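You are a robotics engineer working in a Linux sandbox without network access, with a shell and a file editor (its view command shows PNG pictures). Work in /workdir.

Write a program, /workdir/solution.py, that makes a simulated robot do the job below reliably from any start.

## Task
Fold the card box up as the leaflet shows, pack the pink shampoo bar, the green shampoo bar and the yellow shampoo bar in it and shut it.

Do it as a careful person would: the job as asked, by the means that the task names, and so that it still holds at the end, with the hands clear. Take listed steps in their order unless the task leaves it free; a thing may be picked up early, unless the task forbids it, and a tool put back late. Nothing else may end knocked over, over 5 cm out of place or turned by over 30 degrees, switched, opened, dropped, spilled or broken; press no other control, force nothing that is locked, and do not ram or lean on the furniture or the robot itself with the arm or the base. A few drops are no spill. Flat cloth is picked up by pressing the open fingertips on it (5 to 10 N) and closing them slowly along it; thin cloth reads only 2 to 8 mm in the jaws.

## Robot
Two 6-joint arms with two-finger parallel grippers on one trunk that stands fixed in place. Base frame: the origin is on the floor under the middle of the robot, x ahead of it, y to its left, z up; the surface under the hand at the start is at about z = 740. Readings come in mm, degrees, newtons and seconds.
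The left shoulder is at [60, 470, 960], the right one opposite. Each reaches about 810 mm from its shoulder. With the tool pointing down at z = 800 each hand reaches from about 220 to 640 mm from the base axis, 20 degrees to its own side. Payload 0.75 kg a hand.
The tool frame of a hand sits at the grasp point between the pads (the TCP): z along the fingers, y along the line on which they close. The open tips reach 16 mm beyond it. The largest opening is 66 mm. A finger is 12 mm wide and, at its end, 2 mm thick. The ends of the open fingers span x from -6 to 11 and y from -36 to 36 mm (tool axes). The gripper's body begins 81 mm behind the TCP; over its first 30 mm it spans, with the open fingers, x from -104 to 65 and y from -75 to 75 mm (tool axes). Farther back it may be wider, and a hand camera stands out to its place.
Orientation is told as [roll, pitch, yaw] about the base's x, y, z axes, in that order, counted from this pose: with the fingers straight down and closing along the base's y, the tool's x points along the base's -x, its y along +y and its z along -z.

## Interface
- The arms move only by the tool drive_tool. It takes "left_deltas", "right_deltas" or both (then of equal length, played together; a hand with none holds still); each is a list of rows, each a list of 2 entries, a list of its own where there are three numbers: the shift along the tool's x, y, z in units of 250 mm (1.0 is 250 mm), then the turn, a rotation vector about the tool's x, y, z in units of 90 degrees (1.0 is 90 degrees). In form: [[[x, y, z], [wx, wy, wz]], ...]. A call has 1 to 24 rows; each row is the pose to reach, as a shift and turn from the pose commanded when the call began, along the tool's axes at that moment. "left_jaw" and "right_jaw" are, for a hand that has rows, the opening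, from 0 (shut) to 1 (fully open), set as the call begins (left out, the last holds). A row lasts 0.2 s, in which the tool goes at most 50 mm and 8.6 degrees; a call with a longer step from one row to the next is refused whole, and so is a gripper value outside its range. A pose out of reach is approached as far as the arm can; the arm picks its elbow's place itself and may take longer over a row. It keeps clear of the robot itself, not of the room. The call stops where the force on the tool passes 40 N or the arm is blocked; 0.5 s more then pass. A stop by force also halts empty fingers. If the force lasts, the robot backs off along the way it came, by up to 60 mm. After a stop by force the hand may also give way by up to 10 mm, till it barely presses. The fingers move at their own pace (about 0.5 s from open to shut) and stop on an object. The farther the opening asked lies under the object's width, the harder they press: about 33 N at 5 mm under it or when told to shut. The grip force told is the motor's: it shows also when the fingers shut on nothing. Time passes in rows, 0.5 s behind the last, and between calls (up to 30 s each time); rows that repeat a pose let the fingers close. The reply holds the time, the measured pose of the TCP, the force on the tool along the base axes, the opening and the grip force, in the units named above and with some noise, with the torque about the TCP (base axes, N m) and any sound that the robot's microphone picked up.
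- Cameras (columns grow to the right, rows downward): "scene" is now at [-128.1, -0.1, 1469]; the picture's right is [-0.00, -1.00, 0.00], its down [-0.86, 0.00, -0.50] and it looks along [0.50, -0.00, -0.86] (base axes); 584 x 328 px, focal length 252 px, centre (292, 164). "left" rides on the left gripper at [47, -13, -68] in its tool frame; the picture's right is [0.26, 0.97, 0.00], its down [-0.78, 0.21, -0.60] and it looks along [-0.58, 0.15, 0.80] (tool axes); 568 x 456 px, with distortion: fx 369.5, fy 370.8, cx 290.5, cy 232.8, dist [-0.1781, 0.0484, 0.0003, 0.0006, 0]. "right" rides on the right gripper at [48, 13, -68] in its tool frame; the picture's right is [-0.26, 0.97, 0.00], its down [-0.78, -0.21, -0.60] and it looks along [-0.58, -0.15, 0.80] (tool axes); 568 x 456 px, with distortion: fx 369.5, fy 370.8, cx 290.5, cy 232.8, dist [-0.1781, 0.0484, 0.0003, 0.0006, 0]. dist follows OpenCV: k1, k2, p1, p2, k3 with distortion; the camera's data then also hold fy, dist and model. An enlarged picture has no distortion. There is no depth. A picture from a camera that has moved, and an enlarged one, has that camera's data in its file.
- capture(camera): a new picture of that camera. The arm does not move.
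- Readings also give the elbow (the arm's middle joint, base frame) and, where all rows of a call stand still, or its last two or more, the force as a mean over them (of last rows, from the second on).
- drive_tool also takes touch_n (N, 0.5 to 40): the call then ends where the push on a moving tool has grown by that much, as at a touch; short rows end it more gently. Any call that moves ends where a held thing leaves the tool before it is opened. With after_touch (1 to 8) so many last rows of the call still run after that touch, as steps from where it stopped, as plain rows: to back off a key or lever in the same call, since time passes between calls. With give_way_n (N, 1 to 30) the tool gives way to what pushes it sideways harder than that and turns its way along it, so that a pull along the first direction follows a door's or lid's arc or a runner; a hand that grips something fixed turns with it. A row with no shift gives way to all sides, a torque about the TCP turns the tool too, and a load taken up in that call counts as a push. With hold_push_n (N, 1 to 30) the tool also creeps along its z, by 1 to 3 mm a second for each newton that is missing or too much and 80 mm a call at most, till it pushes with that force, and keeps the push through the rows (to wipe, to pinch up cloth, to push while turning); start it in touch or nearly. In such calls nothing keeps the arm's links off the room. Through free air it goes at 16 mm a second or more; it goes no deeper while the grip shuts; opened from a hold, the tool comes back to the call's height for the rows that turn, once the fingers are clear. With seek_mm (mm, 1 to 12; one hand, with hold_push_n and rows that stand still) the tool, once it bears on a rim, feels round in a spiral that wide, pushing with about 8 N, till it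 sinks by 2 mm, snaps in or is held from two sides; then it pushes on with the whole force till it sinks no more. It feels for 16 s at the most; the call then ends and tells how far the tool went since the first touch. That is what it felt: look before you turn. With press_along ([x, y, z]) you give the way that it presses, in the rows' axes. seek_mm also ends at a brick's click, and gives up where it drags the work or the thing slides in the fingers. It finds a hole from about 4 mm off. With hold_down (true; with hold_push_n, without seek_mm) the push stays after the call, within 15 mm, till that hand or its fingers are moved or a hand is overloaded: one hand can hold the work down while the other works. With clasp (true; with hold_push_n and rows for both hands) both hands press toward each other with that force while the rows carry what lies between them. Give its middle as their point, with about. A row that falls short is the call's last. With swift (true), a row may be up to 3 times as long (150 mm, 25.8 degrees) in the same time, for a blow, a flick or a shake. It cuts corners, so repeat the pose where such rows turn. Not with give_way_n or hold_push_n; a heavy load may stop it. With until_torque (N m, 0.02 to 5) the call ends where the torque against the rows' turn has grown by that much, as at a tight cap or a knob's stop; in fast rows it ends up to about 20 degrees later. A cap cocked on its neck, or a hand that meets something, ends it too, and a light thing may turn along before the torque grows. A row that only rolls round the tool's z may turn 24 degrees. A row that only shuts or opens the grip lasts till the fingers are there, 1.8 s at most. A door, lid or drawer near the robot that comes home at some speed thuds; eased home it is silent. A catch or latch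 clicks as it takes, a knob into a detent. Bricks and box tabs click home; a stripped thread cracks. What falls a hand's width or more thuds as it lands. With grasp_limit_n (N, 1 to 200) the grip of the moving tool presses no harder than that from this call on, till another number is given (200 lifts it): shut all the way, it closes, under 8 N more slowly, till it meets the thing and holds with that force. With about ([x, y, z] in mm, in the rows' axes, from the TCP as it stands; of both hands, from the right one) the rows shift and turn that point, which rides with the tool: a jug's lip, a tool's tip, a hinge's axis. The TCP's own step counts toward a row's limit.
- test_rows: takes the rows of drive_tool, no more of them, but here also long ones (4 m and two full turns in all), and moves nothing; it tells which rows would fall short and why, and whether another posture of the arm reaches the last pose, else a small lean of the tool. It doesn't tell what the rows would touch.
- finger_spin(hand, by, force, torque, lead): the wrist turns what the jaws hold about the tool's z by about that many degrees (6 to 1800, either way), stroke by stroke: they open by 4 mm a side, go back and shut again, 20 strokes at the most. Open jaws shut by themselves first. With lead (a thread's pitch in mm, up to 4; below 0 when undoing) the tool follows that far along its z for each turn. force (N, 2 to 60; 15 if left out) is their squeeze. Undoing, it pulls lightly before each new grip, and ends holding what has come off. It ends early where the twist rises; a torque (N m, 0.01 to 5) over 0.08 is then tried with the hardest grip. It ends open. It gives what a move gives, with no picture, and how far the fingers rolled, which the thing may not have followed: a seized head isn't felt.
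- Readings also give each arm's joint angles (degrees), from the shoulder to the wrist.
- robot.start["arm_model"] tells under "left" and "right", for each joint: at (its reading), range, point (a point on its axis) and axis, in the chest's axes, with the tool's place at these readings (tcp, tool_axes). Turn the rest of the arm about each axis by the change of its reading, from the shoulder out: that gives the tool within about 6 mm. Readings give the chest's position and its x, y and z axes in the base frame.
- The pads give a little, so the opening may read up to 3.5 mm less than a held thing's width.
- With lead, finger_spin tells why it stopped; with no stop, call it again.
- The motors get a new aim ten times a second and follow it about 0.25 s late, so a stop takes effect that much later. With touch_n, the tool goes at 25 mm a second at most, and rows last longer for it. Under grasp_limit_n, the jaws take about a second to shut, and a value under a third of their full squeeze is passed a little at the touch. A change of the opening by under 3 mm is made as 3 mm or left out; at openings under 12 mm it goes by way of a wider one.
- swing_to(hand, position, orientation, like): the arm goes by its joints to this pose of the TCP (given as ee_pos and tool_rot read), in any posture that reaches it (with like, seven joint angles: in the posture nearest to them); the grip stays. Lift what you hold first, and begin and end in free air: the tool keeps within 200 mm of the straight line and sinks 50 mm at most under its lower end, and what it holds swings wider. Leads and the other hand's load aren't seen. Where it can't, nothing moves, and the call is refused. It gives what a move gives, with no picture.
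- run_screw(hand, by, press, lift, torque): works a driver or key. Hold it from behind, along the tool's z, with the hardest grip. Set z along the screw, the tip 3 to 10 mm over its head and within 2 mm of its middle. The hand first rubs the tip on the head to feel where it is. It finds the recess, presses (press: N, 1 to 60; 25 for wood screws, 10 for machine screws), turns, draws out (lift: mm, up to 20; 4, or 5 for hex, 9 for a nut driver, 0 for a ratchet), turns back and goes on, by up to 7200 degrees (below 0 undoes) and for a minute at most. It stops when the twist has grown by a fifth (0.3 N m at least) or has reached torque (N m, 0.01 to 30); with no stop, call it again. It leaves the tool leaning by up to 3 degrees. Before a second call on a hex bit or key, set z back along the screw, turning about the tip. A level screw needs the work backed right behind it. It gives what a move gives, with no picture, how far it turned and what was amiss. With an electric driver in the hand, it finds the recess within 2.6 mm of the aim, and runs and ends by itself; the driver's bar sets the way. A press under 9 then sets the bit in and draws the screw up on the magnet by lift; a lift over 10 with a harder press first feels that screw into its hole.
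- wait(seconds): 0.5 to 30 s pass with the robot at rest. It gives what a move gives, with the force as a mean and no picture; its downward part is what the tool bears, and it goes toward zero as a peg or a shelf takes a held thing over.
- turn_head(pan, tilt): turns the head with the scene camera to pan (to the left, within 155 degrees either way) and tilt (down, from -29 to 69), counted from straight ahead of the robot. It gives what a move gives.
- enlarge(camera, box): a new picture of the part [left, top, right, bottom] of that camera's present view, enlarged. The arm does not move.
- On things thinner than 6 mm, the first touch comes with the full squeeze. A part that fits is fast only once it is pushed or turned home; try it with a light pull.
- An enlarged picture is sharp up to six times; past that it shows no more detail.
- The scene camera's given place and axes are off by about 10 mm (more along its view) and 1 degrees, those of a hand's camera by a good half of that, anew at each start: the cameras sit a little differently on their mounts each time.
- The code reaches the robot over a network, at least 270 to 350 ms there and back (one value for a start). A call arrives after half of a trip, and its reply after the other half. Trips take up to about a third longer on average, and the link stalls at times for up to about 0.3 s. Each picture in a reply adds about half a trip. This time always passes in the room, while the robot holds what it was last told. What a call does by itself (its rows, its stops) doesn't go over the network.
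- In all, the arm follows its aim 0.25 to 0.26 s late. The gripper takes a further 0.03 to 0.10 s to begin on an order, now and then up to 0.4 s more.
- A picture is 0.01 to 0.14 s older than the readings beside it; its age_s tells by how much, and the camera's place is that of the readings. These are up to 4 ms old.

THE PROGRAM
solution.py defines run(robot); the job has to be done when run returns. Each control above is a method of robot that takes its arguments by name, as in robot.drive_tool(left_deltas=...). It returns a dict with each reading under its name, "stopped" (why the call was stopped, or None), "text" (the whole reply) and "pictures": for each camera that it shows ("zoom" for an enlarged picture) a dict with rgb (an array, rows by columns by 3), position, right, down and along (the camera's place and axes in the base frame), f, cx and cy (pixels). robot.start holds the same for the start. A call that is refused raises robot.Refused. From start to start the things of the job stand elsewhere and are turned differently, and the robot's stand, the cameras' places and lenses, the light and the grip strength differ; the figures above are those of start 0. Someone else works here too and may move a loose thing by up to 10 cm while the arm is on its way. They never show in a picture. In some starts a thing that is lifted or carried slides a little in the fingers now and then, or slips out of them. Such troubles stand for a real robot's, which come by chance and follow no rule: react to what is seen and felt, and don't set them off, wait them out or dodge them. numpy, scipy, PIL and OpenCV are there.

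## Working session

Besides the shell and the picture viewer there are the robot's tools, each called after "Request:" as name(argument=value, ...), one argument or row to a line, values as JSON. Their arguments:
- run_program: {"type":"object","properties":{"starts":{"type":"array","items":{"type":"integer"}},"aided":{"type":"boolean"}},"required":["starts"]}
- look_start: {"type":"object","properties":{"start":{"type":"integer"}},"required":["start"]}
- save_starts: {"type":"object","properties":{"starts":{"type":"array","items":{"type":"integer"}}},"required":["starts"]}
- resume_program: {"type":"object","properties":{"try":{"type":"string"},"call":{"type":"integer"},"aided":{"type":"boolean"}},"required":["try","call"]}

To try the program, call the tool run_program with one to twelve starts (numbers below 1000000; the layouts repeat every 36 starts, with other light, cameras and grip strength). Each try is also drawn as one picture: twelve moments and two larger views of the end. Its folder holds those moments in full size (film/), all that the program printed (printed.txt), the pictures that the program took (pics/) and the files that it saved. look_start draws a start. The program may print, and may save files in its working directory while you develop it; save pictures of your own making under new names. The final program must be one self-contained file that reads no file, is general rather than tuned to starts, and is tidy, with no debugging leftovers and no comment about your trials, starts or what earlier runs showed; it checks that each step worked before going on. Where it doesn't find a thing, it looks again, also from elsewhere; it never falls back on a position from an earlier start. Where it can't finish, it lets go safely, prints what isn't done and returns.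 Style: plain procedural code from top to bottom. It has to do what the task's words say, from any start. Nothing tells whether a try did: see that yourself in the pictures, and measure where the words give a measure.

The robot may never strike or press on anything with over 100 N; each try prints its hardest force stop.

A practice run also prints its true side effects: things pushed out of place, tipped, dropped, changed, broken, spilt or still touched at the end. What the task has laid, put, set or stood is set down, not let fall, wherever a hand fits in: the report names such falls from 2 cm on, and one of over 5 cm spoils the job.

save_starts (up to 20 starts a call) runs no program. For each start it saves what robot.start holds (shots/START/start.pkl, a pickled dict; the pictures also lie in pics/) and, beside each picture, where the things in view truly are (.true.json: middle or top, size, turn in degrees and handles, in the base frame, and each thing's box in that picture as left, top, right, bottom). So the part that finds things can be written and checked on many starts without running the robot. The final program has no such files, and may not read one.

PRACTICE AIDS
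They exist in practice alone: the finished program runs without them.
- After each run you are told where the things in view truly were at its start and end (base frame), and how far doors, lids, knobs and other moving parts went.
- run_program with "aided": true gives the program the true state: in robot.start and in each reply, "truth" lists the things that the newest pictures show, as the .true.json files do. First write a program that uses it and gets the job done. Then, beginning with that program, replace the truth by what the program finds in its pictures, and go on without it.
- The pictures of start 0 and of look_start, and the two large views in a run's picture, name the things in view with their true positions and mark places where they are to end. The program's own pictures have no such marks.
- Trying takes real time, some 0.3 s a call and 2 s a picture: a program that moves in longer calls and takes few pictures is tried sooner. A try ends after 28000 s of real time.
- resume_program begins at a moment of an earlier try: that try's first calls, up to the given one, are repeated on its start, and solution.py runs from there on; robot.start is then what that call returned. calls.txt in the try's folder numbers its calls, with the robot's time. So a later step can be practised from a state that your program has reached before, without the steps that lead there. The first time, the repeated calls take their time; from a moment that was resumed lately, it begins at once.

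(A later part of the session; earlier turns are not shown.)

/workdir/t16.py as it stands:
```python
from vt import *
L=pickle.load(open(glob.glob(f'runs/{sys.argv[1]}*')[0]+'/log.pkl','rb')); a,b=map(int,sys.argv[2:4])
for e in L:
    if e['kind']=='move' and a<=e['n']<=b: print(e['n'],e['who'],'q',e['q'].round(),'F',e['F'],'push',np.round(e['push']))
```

View /workdir/m.png

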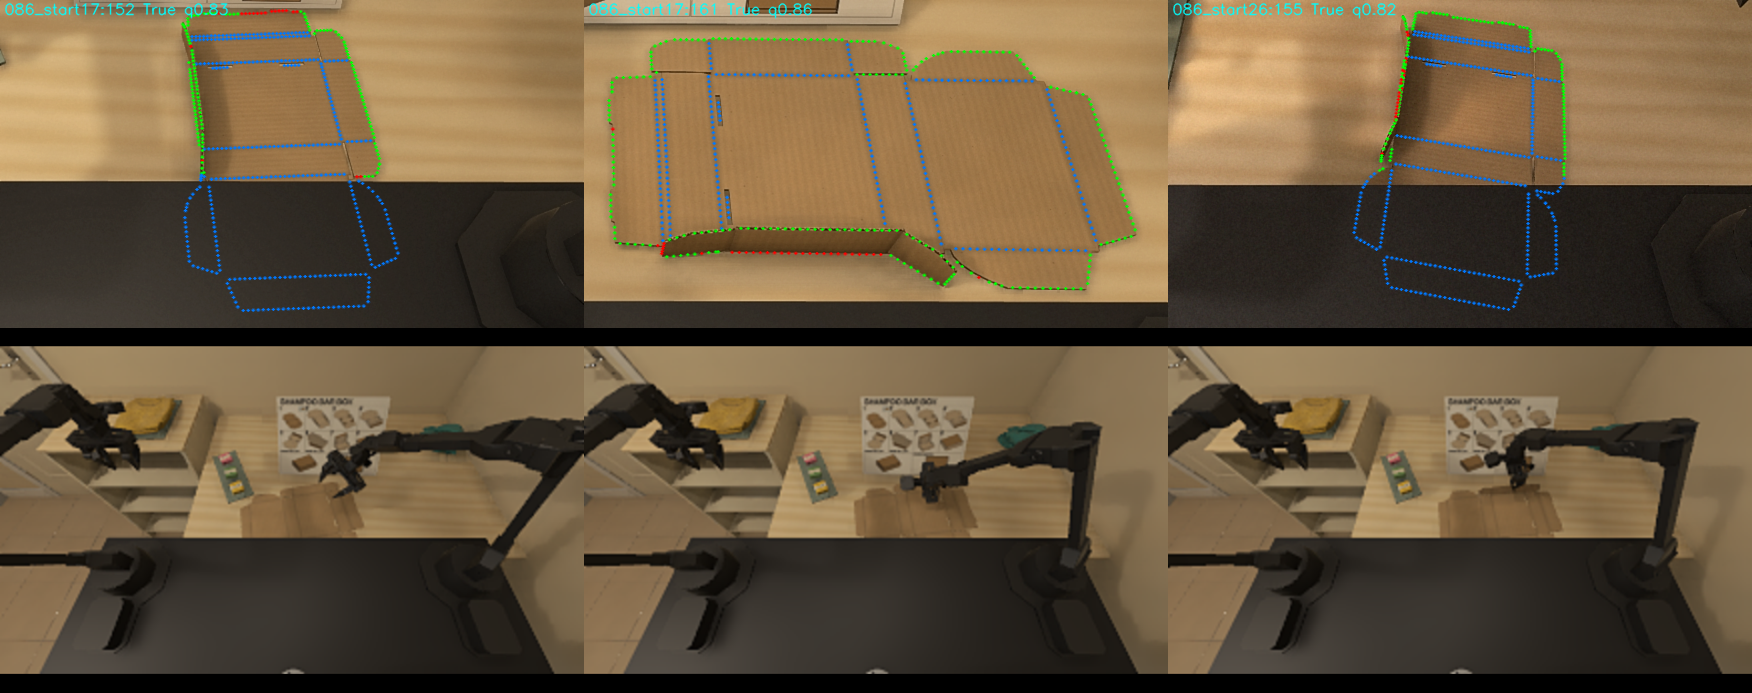

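```bash
cd /workdir && sed -n 45,342p src/2_sight.py; cat ed.py
```

```text
    lines = [(vec(38 * s, -64), vec(68 * s, -64), SLOT, 0) for s in (1, -1)]
    for k, (name, (_, _, _, outline)) in enumerate(PANELS.items()):
        for a, b in zip(outline, np.roll(outline, -1, 0)):
            hinges = [other for other, (parent, at, out, _) in PANELS.items() if name in (other, parent)
                      and parent and max(abs((end - at[:2]) @ out[:2]) for end in (a, b)) < .1]
            if hinges in ([], [name]) and np.linalg.norm(b - a) > 12:
                lines.append((a, b, CREASE if hinges else CUT, k))
    marks = []
    for a, b, kind, k in lines:
        length = np.linalg.norm(b - a)
        for x in np.linspace(4.5, length - 4.5, int(length / 6)):
            marks.append((*(a + unit(b - a) * x), CARD / 2, *unit(b - a), 0, kind, k))
    marks = np.array(marks)
    return SimpleNamespace(at=marks[:, :3], along=marks[:, 3:6], kind=marks[:, 6], panel=marks[:, 7].astype(int))


def draw_blank():
    """A map of the flat blank, one cell to the mm, that holds each panel's number."""
    cells = np.full((600, 600), -1, np.int32)
    for k, (_, _, _, outline) in enumerate(PANELS.values()):
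        cv2.fillPoly(cells, [np.int32((outline + 300) * 16)], k, shift=4)
    return cells


MARKS = list_marks()
BLANK = draw_blank()
box = SimpleNamespace(p=np.zeros(3), yaw=0., angle=dict.fromkeys(NAMES, 0.), unsure={})


def on_box(u, v, z):
    return box.p + rot(UP * box.yaw) @ (u, v, z)


def along_box(u, v, z=0):
    return rot(UP * box.yaw) @ (u, v, z)


def folded(angle):
    """The rotation and shift that take each panel from the flat blank to its place."""
    turns, shifts = [np.eye(3)], [np.zeros(3)]
    for name, (parent, at, out, _) in list(PANELS.items())[1:]:
        k, R = NAMES.index(parent), rot(vec(out[1], -out[0], 0) * angle[name])
        turns.append(turns[k] @ R)
        shifts.append(shifts[k] + turns[k] @ (at - R @ at))
    return np.array(turns), np.array(shifts)


def placed(frames, panel, points):
    return np.einsum('nij,nj->ni', frames[0][panel], points) + frames[1][panel]


def hanging_on(names):
    """These panels and all that hang on them."""
    moved = set(names)
    for name, (parent, *_) in PANELS.items():
        if parent in moved:
            moved.add(name)
    return moved


def borne_by(names):
    """Which marks move with these panels."""
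    return np.isin(MARKS.panel, [NAMES.index(name) for name in hanging_on(names)])


def crossings(frames, eye, points, panel):
    """Whether another panel lies before each point as seen from the eye, and whether one lies behind."""
    before, behind = np.zeros(len(points), bool), np.zeros(len(points), bool)
    for k, (R, shift) in enumerate(zip(*frames)):
        start, ray = (eye - shift) @ R, (points - eye) @ R
        for face in (0, CARD):
            s = (face - start[2]) / np.where(np.abs(ray[:, 2]) < 1e-6, 1e-6, ray[:, 2])
            cell = np.clip(start[:2] + s[:, None] * ray[:, :2] + 300.5, 0, 599).astype(int)
            hit = (BLANK[cell[:, 1], cell[:, 0]] == k) & (panel != k) & (s > 0)
            before |= hit & (s < 1)
            behind |= hit & (s >= 1)
    return before, behind


# ---------------------------------------------------------------- finding the box in a picture

def camera_of(picture):
    """The pose of the camera as it is told."""
    u, _, v = np.linalg.svd(np.column_stack([picture[key] for key in ('right', 'down', 'along')]))
    return vec(*picture['position']), u @ v


def project(picture, camera, points):
    d = (points - camera[0]) @ camera[1]
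    depth = np.maximum(d[..., 2], 1)
    x, y = d[..., 0] / depth, d[..., 1] / depth
    r2 = x * x + y * y
    k1, k2, p1, p2, k3 = picture.get('dist', np.zeros(5))
    scale = 1 + r2 * (k1 + r2 * (k2 + r2 * k3))
    x, y = x * scale + 2 * p1 * x * y + p2 * (r2 + 2 * x * x), y * scale + p1 * (r2 + 2 * y * y) + 2 * p2 * x * y
    pixels = np.stack([picture['f'] * x + picture['cx'], picture.get('fy', picture['f']) * y + picture['cy']], -1)
    return np.where((r2 < 2.5)[..., None], pixels, -1e4)


def sample(image, pixels):
    flat = np.float32(pixels).reshape(len(pixels), -1, 2)
    values = cv2.remap(image, flat[..., 0], flat[..., 1], cv2.INTER_LINEAR, borderValue=(0, 0, 0, 0))
    return values.reshape(*pixels.shape[:-1], -1)


def rays_of(picture, pixels):
    """The directions, in the camera's axes, in which these pixels look."""
    K = np.array([[picture['f'], 0, picture['cx']], [0, picture.get('fy', picture['f']), picture['cy']], [0, 0, 1]])
    flat = cv2.undistortPoints(np.float64(pixels).reshape(-1, 1, 2), K, vec(*picture.get('dist', np.zeros(5))))
    return np.dstack([flat, np.ones(len(flat))[:, None]]).reshape(*np.shape(pixels)[:-1], 3)


def meets(camera, rays, solid):
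    """Which rays meet a convex solid, given as rows (a, b, c, d) for a x + b y + c z <= d."""
    solid = np.array(solid, float)
    closing = rays @ (solid[:, :3] @ camera[1]).T + 1e-9
    distance = (solid[:, 3] - solid[:, :3] @ camera[0]) / closing
    return np.where(closing < 0, distance, 0).max(-1).clip(0) < np.where(closing > 0, distance, 1e9).min(-1)


def prepare(picture, solids):
    """Add layers to a picture: lightness, brownness, where the robot does not hide things, and hue
    relative to the table.  solids are known parts of the robot, each with the camera's pose in its frame."""
    colour = np.log(cv2.GaussianBlur(np.float32(picture['rgb']), (0, 0), .7) + 4)
    light, warm = colour.mean(2), colour[..., 0] - colour[..., 2]
    bright = np.percentile(light, 80)
    grey = cv2.GaussianBlur(warm, (0, 0), 2) < .62 * np.median(warm[light > bright - .3])
    black = np.uint8((light < bright - .75) & grey | (light < bright - 1.45))
    black = cv2.morphologyEx(black, cv2.MORPH_OPEN, np.ones((11, 11)))
    rows, columns = light.shape
    rays = rays_of(picture, np.dstack(np.meshgrid(np.arange(1.5, columns, 4), np.arange(1.5, rows, 4))))
    for camera, solid in solids:
        black |= cv2.resize(np.uint8(meets(camera, rays, solid)), (columns, rows))
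    clear = 1 - cv2.dilate(black, np.ones((7, 7)))
    hue = -np.diff(colour, axis=2)
    hue -= np.median(hue[light > np.percentile(light, 65)], axis=0)
    return {**picture, 'layers': np.dstack([light, warm - .3 * light, np.float32(clear)]), 'hue': hue}


def in_box_frame(camera, p, yaw):
    R = rot(UP * yaw)
    return (camera[0] - p) @ R, R.T @ camera[1]


def visible_marks(picture, eye, angle, chosen):
    """How the chosen marks should look from a camera in the box frame; hidden ones are left out."""
    frames = folded(angle)
    index = np.flatnonzero(chosen)
    panel, kind = MARKS.panel[index], MARKS.kind[index]
    point = placed(frames, panel, MARKS.at[index])
    along, face = np.einsum('nij,nj->ni', frames[0][panel], MARKS.along[index]), frames[0][panel, :, 2]
    out, view = np.cross(along, face), eye[0] - point
    bend = np.abs([angle[NAMES[k]] for k in panel])
    rounded = (kind == CREASE) & (bend > 25)
    aside = np.cross(along, view)
    aside *= (np.sign((aside * out).sum(1)) / np.linalg.norm(aside, axis=1))[:, None]
    out = np.where(rounded[:, None], aside, out)
    edge_shows = (kind == CUT) & ((out * view).sum(1) > 0)
    face_side = np.sign((face * view).sum(1))
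    lift = np.where(edge_shows | rounded | (kind == SLOT), 0, face_side * CARD / 2)
    point = point + face * lift[:, None] + out * rounded[:, None] * CARD / 2
    pixel = project(picture, eye, point)
    step, step_out, step_face = (project(picture, eye, point + d) - pixel for d in (along, out, face))
    normal = step[:, ::-1] * (1, -1) / (np.linalg.norm(step, axis=1, keepdims=True) + 1e-9)
    normal *= np.where((step_out * normal).sum(1) < 0, -1, 1)[:, None]
    scale = (step_out * normal).sum(1)
    edge = (kind == CUT) | rounded
    band = np.where(edge, edge_shows * CARD * np.abs((step_face * normal).sum(1)), 3 * scale)
    hidden, _ = crossings(frames, eye[0], point + np.where(edge[:, None], out, face), panel)
    outlined = edge & (scale > .3) & ~np.logical_or(*crossings(frames, eye[0], point + 4 * out, panel))
    keep = (~hidden & (pixel > 4).all(1) & (pixel < vec(*picture['rgb'].shape[1::-1]) - 5).all(1)
            & (np.linalg.norm(step, axis=1) > .25)
            & np.where(edge, (band > 1) | outlined, (band > 1) & (bend < 12) & (face_side > 0)))
    fields = dict(index=index, panel=panel, edge=edge, point=point, pixel=pixel, step=step, normal=normal, band=band,
                  open=outlined, fluted=edge_shows & (np.abs(MARKS.along[index, 1]) > .6),
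                  flat_point=MARKS.at[index] + lift[:, None] * UP)
    return SimpleNamespace(**{name: values[keep] for name, values in fields.items()})


def evidence(picture, marks, reach):
    """How much each mark looks as it should, at each pixel up to reach across it; nan where hidden.
    A cut edge shows as a dark line, as a row of flutes, or as a step from brown to the table's colour."""
    across = marks.band[:, None] * vec(-.5, -.2, .2, .5) + vec(-1.5, 0, 0, 1.5)
    across = np.arange(-reach, reach + 1)[None, :, None] + across[:, None, :]
    pixels = (marks.pixel[:, None, None, None] + across[..., None, None] * marks.normal[:, None, None, None]
              + np.linspace(-5, 5, 9)[:, None] * marks.step[:, None, None, None])
    samples = sample(picture['layers'], pixels)
    light, brown, clear = np.moveaxis(samples.mean(3), -1, 0)
    ripple = np.abs(np.diff(samples[..., 0], 2, axis=3)).mean(3)
    dark_line = (np.minimum(light[..., 0], light[..., 3]) - light[..., 1:3].mean(-1)) * np.where(
        marks.edge, np.clip(marks.band - .5, 0, 1) / .2, 1 / .06)[:, None]
    flutes = (ripple[..., 1:3].mean(-1) - np.maximum(ripple[..., 0], ripple[..., 3])) / .04
    fluted = (marks.fluted * np.clip(marks.band - 1.2, 0, 1))[:, None]
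    colour_step = np.minimum((brown[..., 0] - brown[..., 3]) / .12, 2) * marks.open[:, None]
    value = (1 - fluted) * dark_line + fluted * (np.minimum(flutes, 3) + .3 * dark_line.clip(0, 1)) + colour_step
    return np.where(clear.min(-1) > .99, value, np.nan)


def search(picture, camera, reach, yaws, skip=(), cell=2.):
    """The best place of the box near its last one, by sliding its marks over a view from above."""
    n, r = int((340 + reach) / cell), int(reach / cell)
    y, x = np.mgrid[-n:n + 1, -n:n + 1] * cell
    pixels = project(picture, camera, box.p + np.dstack([x, y, np.full_like(x, CARD / 2)]))
    light, brown, clear = cv2.split(picture['layers'])
    lines = cv2.morphologyEx(light, cv2.MORPH_BLACKHAT, np.ones((9, 9)))
    lines, brown, clear = cv2.split(sample(cv2.GaussianBlur(np.dstack([lines, brown, clear]), (0, 0), 1.2), pixels))
    clear = cv2.erode(np.float32(clear > .99), np.ones((5, 5)))
    slope = np.dstack(np.gradient(cv2.GaussianBlur(brown, (0, 0), 1))[::-1])
    slope = cv2.GaussianBlur(slope * (clear / (np.linalg.norm(slope, axis=2) + .015))[..., None], (0, 0), 1)
    lines = clear * lines / (lines + .15)
    lines = 2 * (cv2.GaussianBlur(lines, (0, 0), 1) - cv2.GaussianBlur(lines, (0, 0), 5))
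    wide = dict(f=1e3, cx=2e3, cy=2e3, rgb=np.empty((4000, 4000, 0)))
    best = (-np.inf,)
    for yaw in yaws:
        eye, R = in_box_frame(camera, box.p, yaw), rot(UP * yaw)
        marks = visible_marks(wide, eye, box.angle, ~borne_by(skip))
        rays = [np.c_[(marks.pixel + d - 2e3) / 1e3, np.ones(len(marks.pixel))] @ (R @ eye[1]).T
                for d in (0, marks.step, marks.normal)]
        at, ahead, beside = ((R @ eye[0] + ray * (CARD / 2 - eye[0][2]) / np.minimum(ray[:, 2:], -.01))[:, :2]
                             for ray in rays)
        score = np.zeros((2 * r + 1, 2 * r + 1), np.float32)
        for (i, j), step, out, band, is_open in zip(np.int32(at / cell + n + .5), ahead - at, beside - at,
                                                    marks.band * marks.edge, marks.open):
            if r <= min(i, j) and max(i, j) <= 2 * n - r:
                window = np.s_[j - r:j + r + 1, i - r:i + r + 1]
                normal = unit((step[1], -step[0]))
                if is_open:
                    score -= slope[window] @ np.float32(normal * np.sign(normal @ out))
                if band > 1:
                    score += lines[window]
        j, i = np.unravel_index(score.argmax(), score.shape)
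        if score[j, i] > best[0]:
            best = (score[j, i], box.p + vec(i - r, j - r, 0) * cell, yaw)
    return best[1:]


def supports(picture, eye, angle, options):
    """How well the picture bears out the edges of each of several sets of angles.  Edges that belong
    to the rest of the box count for nothing."""
    chosen = borne_by(options[0])
    rest = visible_marks(picture, eye, angle, ~chosen)
    taken = np.zeros(picture['rgb'].shape[:2], np.uint8)
    strokes = rest.pixel[rest.edge, None] + rest.step[rest.edge, None] * vec(-3, 3)[:, None]
    cv2.polylines(taken, list(np.int32(strokes.round())), False, 1, 4)

    def support(shape):
        marks = visible_marks(picture, eye, {**angle, **shape}, chosen)
        if len(marks.index) == 0:
            return 0
        own = marks.edge & (taken[tuple(np.int32(marks.pixel.round()).T[::-1])] == 0)
        return np.nansum((np.clip(evidence(picture, marks, 1).max(1), 0, 1.5) - .4) * own)

    return np.array([support(shape) for shape in options])


def refine(picture, camera, p, yaw, angle, spread, skip=(), reaches=(8, 5, 3, 3)):
    """Fit the model to the picture's edges.  spread tells how far the box (x, y, yaw), the camera
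    (shift, turn) and each crease may be from the values given."""
    free = np.flatnonzero(spread)
    x = np.zeros(len(spread))

    def state(x):
        moved = (camera[0] + x[3:6], rot(x[6:9]) @ camera[1])
        bent = {name: angle[name] + d for name, d in zip(NAMES, x[9:])}
        return in_box_frame(moved, p + vec(x[0], x[1], 0), yaw + x[2]), bent

    def across(x, marks):
        eye, bent = state(x)
        return (project(picture, eye, placed(folded(bent), marks.panel, marks.flat_point)) * marks.normal).sum(1)

    for reach in reaches:
        marks = visible_marks(picture, *state(x), ~borne_by(skip))
        if len(marks.index) < 15:
            return None
        value = evidence(picture, marks, reach)
        shown = ~np.isnan(value[:, reach - 1:reach + 2]).any(1)
        value = np.pad(value, ((0, 0), (1, 1)), constant_values=np.nan)
        peak = np.nan_to_num(value[:, 1:-1], nan=-9).argmax(1) + 1
        low, top, high = (value[np.arange(len(peak)), peak + d] for d in (-1, 0, 1))
        found = (top > .35) & (low + high < 2 * top)
        shift = np.where(found, peak - 1 - reach + (low - high) / (2 * (low + high) - 4 * top - 1e-9), 0)
        error = -shift
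        here = across(x, marks)
        J = np.array([across(x + .05 * np.eye(len(x))[k], marks) - here for k in free]).T / .05
        for _ in range(6):
            weight = found * np.where(marks.edge, 1, .5) / (1 + (error * 4 / reach) ** 2)
            information = J.T @ (J * weight[:, None]) + np.diag(spread[free] ** -2.)
            change = -np.linalg.solve(information, J.T @ (weight * error) + x[free] / spread[free] ** 2)
            x[free] += change
            error = error + J @ change
    doubt = np.zeros(len(x))
    doubt[free] = np.sqrt(np.diag(np.linalg.inv(information)))
    cut = shown & marks.edge
    matched = cut & found & (np.abs(error) < 1.5)
    return SimpleNamespace(p=p + vec(x[0], x[1], 0), yaw=yaw + x[2], angle=state(x)[1], eye=state(x)[0],
                           doubt=doubt, information=information, marks=marks, error=error,
                           shown=marks.index[cut], matched=marks.index[matched],
                           quality=matched.sum() / (cut.sum() + 8))
def edit(f,*pairs):
    "pairs: (old,new) or (from,upto,new)"
    s=open('/workdir/src/'+f).read()
    for p in pairs:
        if len(p)==3:
            assert s.count(p[0])==1,(f,p[0],s.count(p[0]))
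            a=s.index(p[0]); b=s.index(p[1],a) if p[1] else len(s); s=s[:a]+p[2]+s[b:]
        else:
            assert s.count(p[0])==1,(f,p[0],s.count(p[0])); s=s.replace(*p)
    open('/workdir/src/'+f,'w').write(s)
```

```bash
cd /workdir && cat mock.py
```

```text
"kinematic dry run of the whole job on the 36 layouts"
import vt,traceback
from vt import *
G=vt.__dict__; S=SimpleNamespace()
def things(s):
    T={}; B=[]
    for c in ('scene','left','right'):
        for t in json.load(open(f'shots/{s}/pics/000_{c}.true.json'))['things']:
            if t['name']=='shampoo bar':
                if not any(np.allclose(t['centre'],b['centre'],atol=2) for b in B): B.append(t)
            else: T[t['name']]=t
    return T,B
def call(control,**a):
    for h in HANDS:
        if h+'_jaw' in a: S.w[h]=a[h+'_jaw']*OPEN
        if h+'_deltas' in a: S.t+=.2*len(a[h+'_deltas'])
    S.t+=.9; return {'stopped':None}
_plan=plan_rows
def plan_rows(hand,*a):
    rows=_plan(hand,*a); q0=arms[hand].q
    for _,(p,R),q,_ in rows:
        body=p+np.array([(0,75,-96),(0,-75,-96),(65,0,-81),(-65,0,-81)])@R.T
        if not np.all((body[:,0]>180)|(body[:,2]>850)): S.warn.add('plate@'+S.step)
        if np.abs(q-q0).max()>35: S.warn.add('jump%d@'%np.abs(q-q0).argmax()+S.step)
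        q0=q
        hull=p+np.array([(x,y,z) for x in(-104,65) for y in(-75,75) for z in(-81,-111)]+[(0,0,16)])@R.T
        x,y,z=(p+np.vstack([HULL,[(0,36,16),(0,-36,16)]])@R.T).T; ys=332+50*max(0,np.ceil((S.ymax+15-332)/50)); dd=np.min([x-535,y-ys,862-z],axis=0).max()
        if dd>-12: S.shelf=max(S.shelf,dd)
        d=(hull-S.leaf[0])@S.leaf[1]
        if ((np.abs(d[:,0])<150)&(d[:,1]>(hull[:,2]-740)*.65)&(hull[:,2]<740+190)).any(): S.warn.add('leaflet@'+S.step)
    return rows
def width(h): return S.w[h] if S.w[h]>0 else S.hold
def observe(*a):
    for names,o in box.unsure.items():
        n=names[0]; o=o.options
        if n=='front': box.angle.update(o[-1])
        elif n=='back': box.angle.update(o[-2] if 'flap' in names else dict(back=37,lid=0))
        elif n=='top': box.angle[n]=68 if o[-1][n]>60 else 14
        elif n=='flap': box.angle[n]=55
        elif n[0] in('side','wing'): a=box.angle[n]; box.angle[n]=18 if a<6 else 42 if a<30 else 88
    box.unsure={}; return True
_stroke=stroke
def stroke(c,length,angle,top,curl):
    S.hold=span(length,56-length if angle<6 else min(31,62-turned(angle,length,-1.5)[0]),angle,1); _stroke(c,length,angle,top,curl); S.hold=2
def find_bar(p,c,colour,foot=None):
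    return SimpleNamespace(p=fingertip('left')-HOLD*UP,yaw=0) if foot else S.bars[colour]
_place=place_bar; _take=take_bar
def take_bar(*a): S.hold=50; return _take(*a)
def place_bar(colour,u,lean): _place(colour,u,lean); S.bars[colour].p=on_box(u,0,3); S.hold=2; S.out.append('l%d'%lean)
_choose=choose_place
def choose_place(wish,poses,room,yaws):
    v,pl=_choose(wish,poses,room,yaws)
    if pl and len(yaws)>1:
        i=intrusion(*pl,room); S.out.append(('.' if pl[0] is box.p else '%d,%d,%d'%(*pl[0][:2],pl[1]-180))+('!%d'%i if i>1 else ''))
    return v,pl
_drag=drag
def drag(h,a,by):
    S.out.append('drag %d,%d'%tuple((a+by)[:2])); _drag(h,a,by)
    for b in S.bars.values():
        if h=='left' and np.linalg.norm((b.p-a)[:2])<5: b.p=b.p+by
G.update(is_shut=lambda:True,call=call,plan_rows=plan_rows,width=width,observe=observe,stroke=stroke,find_bar=find_bar,place_bar=place_bar,take_bar=take_bar,choose_place=choose_place,drag=drag,
  read_joints=lambda h:arms[h].q,scene_picture=lambda *a:None,seen_from_head=observe,look_now=lambda h:(None,None))
for s in (map(int,sys.argv[1:]) if sys.argv[1:] else range(36)):
    T,B=things(s); b=T['card box']; S.w=dict(left=66,right=66); S.hold=2; S.t=0; S.warn=set(); S.out=[]; S.step=''
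    box.p,box.yaw,box.angle,box.unsure=vec(*b['centre'][:2],TABLE),b['yaw']%360,dict.fromkeys(NAMES,0.),{}
    for h in HANDS:
        a=arms[h]; a.aim=a.sent=(SHOULDER[h]+(250,0,70),DOWN); a.q=inverse(h,*a.aim)
    S.bars={c:SimpleNamespace(p=vec(*t['centre'][:2],748),yaw=t['yaw']) for c,t in zip(COLOURS,B)}
    P=np.array([t['centre'] for t in B]); d=T.get('drying board') or dict(centre=P.mean(0),yaw=heading(P[0]-P[2])+90,size=things(0)[0]['drying board']['size']); y,x=np.mgrid[-d['size'][1]/2:d['size'][1]/2+1:6,-d['size'][0]/2:d['size'][0]/2+1:6]
    job.obstacles=np.vstack([np.c_[x.ravel(),y.ravel(),0*x.ravel()]@rot(UP*d['yaw']).T+(*d['centre'][:2],748)]+[k.p+BAR[1::2]@rot(UP*k.yaw).T+8*UP for k in S.bars.values()]); job.slots={}
    x=corners(box.p,box.yaw)[:,0]; job.near,job.far=x.min(),max(512,x.max()+12)
    lf=T.get('box leaflet'); S.leaf=(vec(lf['centre'][0]-60,lf['centre'][1],0) if lf else vec(9e3,0,0),np.array([[0,1,0],[1,0,0],[0,0,1.]]))
    S.ymax=job.obstacles[:,1].max(); S.shelf=-99
    start='%d,%d,%d near %d far %d'%(*box.p[:2],box.yaw-180,job.near,job.far)
    try:
        for k,(what,step) in list(enumerate(STEPS))[1:]:
            S.step=str(k); S.out.append('|'); step()
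        r='OK'
    except Trouble as e:
        r='FAIL %s %s'%(e,[f.name for f in traceback.extract_tb(e.__traceback__)[1:]])
    print(s,start,' '.join(S.out),r,'shelf %d'%S.shelf if S.shelf>-99 else '',*sorted(S.warn),flush=True)
```

```bash
cd /workdir && export OMP_NUM_THREADS=1 OPENBLAS_NUM_THREADS=1 && python3 mv.py 086_start25 586 611 F T I B L P box | cut -c1-170; python3 t16.py 086_start25 590 609 | cut -c1-150; for s in 13 14 16 17 18 20 21 24 26 27 35; do python3 t16.py 086_start$s 560 760 | grep "pin_front" | grep -v unpin | sed -n 3p | cut -c1-120; done
```

```text
586 r look:899         tip -109   18 224.6 err  -2  -2  0.7 w 29.8 f  0 F 89 T 80 I 99 B -0 L nan P nan box 4 -6 1 t0
587 r look:899         tip   21  411 275.5 err   1   1  1.5 w 65.8 f  0 F nan T nan I nan B -0 L -0 P 68 box 4 -6 1 t0
589 l look_from:876    tip  109 -106 145.6 err  -0  -2 -3.3 w 65.8 f  0 F 89 T 80 I 99 B -0 L nan P 68 box 7 -3 1 t0
591 l pin_front:1434   tip   -2  -64 112.9 err  -2   1 -0.3 w  8.5 f  0 F 89 T 80 I 99 B -0 L -0 P nan box 7 -5 1 t0
592 l pin_front:1435   tip   -1  -65  55.0 err  -1   0 -3.2 w  8.5 f  0 F 89 T 80 I 99 B -0 L -0 P nan box 7 -5 1 t0
593 l pin_front:1436   tip   -3  -64  52.6 err  -3   1  1.3 w  7.0 f  0 F 90 T 85 I 94 B -0 L -0 P nan box 7 -5 1 t0
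594 r raise_back_:1478 tip    2  281  71.1 err   2   1 -4.6 w 33.8 f  0 F 90 T 87 I 92 B nan L -0 P 68 box 7 -5 1 t0
595 r raise_back_:1479 tip    2  259  16.8 err   2   1 -5.1 w 33.8 f  0 F 89 T 87 I 92 B nan L -0 P 68 box 7 -5 1 t0
596 r raise_back_:1480 tip    1  255  17.6 err   1  -2 -4.3 w  2.0 f 32 F 89 T 87 I 92 B nan L 0 P 67 box 7 -5 1 t0
597 r raise_back_:1483 tip   -1  244  20.9 err  -1  -0 -1.9 w  1.8 f 33 F 89 T 88 I 91 B nan L 1 P 103 box 7 -5 1 t0
598 r raise_back_:1484 tip   -0  252  22.3 err  -0  -2 -0.9 w  1.8 f 33 F 89 T 88 I 91 B nan L 1 P 79 box 7 -4 1 t0
600 r raise_back_:1485 tip   -3  119 184.3 err  -3   1 -1.4 w  2.0 f 33 F 89 T 94 I 85 B nan L 12 P 57 box 6 -5 1 t1
601 r raise_back_:1486 tip   -1  213 126.9 err  -1  -1 -1.3 w  1.8 f 33 F 89 T 95 I 84 B nan L 2 P 56 box 7 -5 1 t1
602 r raise_back_:1487 tip   -0  213 127.4 err  -0  -1 -0.8 w 65.5 f  0 F 89 T 95 I 84 B nan L 0 P 56 box 7 -5 1 t0
603 r raise_back_:1488 tip   -3  213 173.0 err  -2  -1  0.6 w 65.5 f  0 F 89 T 95 I 84 B nan L -0 P 56 box 7 -5 1 t0
605 r raise_back_:1490 tip   -5   16 179.7 err  -5  -2 -1.4 w 65.5 f  0 F 90 T 95 I 84 B nan L 14 P 56 box 7 -5 1 t1
606 r raise_back_:1491 tip   -2  256 160.9 err  -2  -1 -0.0 w 65.5 f  0 F 89 T 95 I 84 B nan L -1 P 55 box 7 -5 1 t0
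607 l unpin_front:1443 tip   -2 -145  96.3 err  -2   2  1.3 w  8.5 f  0 F 89 T 95 I 84 B 37 L nan P 55 box 8 -107 1 t20
608 l raise_back_:1493 tip  -10 -138 207.2 err   2  -1 -2.1 w  8.5 f  0 F 89 T 95 I 84 B 38 L nan P 55 box -12 -91 1 t15
609 l raise_back_:1493 tip   30 -526 274.7 err   4   3  0.7 w 65.8 f  0 F 89 T 94 I 85 B 35 L -1 P nan box 45 -572 1 t61
610 r look:899         tip   20  408 272.5 err   0  -3 -1.5 w 65.5 f  0 F 89 T 94 I 85 B 35 L -1 P nan box 45 -573 1 t61
591 pin_front:1434 q [ 48.  27. 105.  71.  31. -10.] F [-4.3, 4.2, 2.1] push [0. 0. 0.]
592 pin_front:1435 q [ 48.  34. 105.  84.  29. -25.] F [-0.4, -0.9, 3.0] push [0. 0. 0.]
593 pin_front:1436 q [ 48.  35. 105.  86.  29. -27.] F [1.2, 0.3, 14.9] push [ -0.  -0. -12.]
594 raise_back_wall:1478 q [ 11.   6. 136.  35.  39. -17.] F [0.4, -0.4, 2.9] push [0. 0. 0.]
595 raise_back_wall:1479 q [ 15.  17. 136.  47.  29. -27.] F [-2.9, -1.0, 2.7] push [0. 0. 0.]
596 raise_back_wall:1480 q [ 15.  17. 136.  47.  29. -27.] F [-4.5, -0.9, 7.0] push [0. 0. 0.]
597 raise_back_wall:1483 q [ 39.  23. 121. -15.  46.  51.] F [-4.0, -4.3, 2.7] push [0. 0. 0.]
598 raise_back_wall:1484 q [ 24.  16. 133.  19.  29.   7.] F [4.9, 4.8, -3.6] push [0. 0. 0.]
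600 raise_back_wall:1485 q [ 58.  35.  71. -21. 109.  57.] F [-4.4, -9.2, 0.7] push [0. 0. 0.]
601 raise_back_wall:1486 q [ 37.   6. 118.  -3.  58.  39.] F [6.2, 6.2, -3.4] push [0. 0. 0.]
602 raise_back_wall:1487 q [ 37.   6. 118.  -3.  58.  39.] F [3.1, 3.6, -2.2] push [0. 0. 0.]
603 raise_back_wall:1488 q [ 37.   2. 113.  -3.  66.  39.] F [0.9, -0.4, -3.3] push [0. 0. 0.]
605 raise_back_wall:1490 q [ 42.  11. 112.  52.  38.   6.] F [-4.6, -5.8, 0.7] push [ 0.  2. -1.]
606 raise_back_wall:1491 q [  2.  -2. 134.  51.  59. -30.] F [-0.5, 0.6, -4.8] push [0. 0. 0.]
607 unpin_front:1443 q [ 41.  21. 116.  66.  32. -14.] F [5.0, -5.5, -4.7] push [0. 0. 0.]
608 raise_back_wall:1493 q [ 41.   7. 116.  66.  32. -14.] F [3.4, -3.4, -2.6] push [0. 0. 0.]
609 raise_back_wall:1493 q [ -0. -20. 116.  -0.  84.  -0.] F [3.4, -0.6, -0.6] push [0. 0. 0.]
606 pin_front:1436 q [ 49.  35. 105.  87.  28. -27.] F [-4.8, 5.6, 17.4] push [ -0.  -0. -12.]
724 pin_front:1436 q [ 49.  35. 105.  86.  29. -27.] F [-2.9, 3.9, 12.6] push [ -0.  -0. -12.]
639 pin_front:1436 q [ 49.  36. 104.  84.  29. -26.] F [-2.1, 2.3, 14.1] push [ -0.  -0. -12.]
661 pin_front:1436 q [ 49.  35. 105.  86.  28. -27.] F [-3.9, 5.5, 15.9] push [ -0.  -0. -12.]
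693 pin_front:1436 q [ 50.  35. 106.  88.  27. -28.] F [-2.6, 1.4, 10.6] push [ -0.  -0. -12.]
646 pin_front:1436 q [ 49.  35. 105.  86.  29. -27.] F [-3.0, 3.5, 14.1] push [ -0.  -0. -12.]
592 pin_front:1436 q [ 49.  35. 105.  86.  29. -27.] F [0.9, 0.0, 10.9] push [ -0.  -0. -12.]
620 pin_front:1436 q [ 48.  36. 104.  84.  29. -26.] F [-0.5, 1.5, 13.0] push [ -0.  -0. -12.]
589 pin_front:1436 q [ 49.  35. 105.  86.  28. -27.] F [-3.6, 5.4, 13.4] push [ -0.  -0. -12.]
660 pin_front:1436 q [ 49.  35. 106.  87.  28. -28.] F [-1.2, 2.2, 12.3] push [ -0.  -0. -12.]
642 pin_front:1436 q [ 48.  35. 104.  85.  29. -27.] F [-2.0, 1.5, 13.5] push [ -0.  -0. -12.]
```

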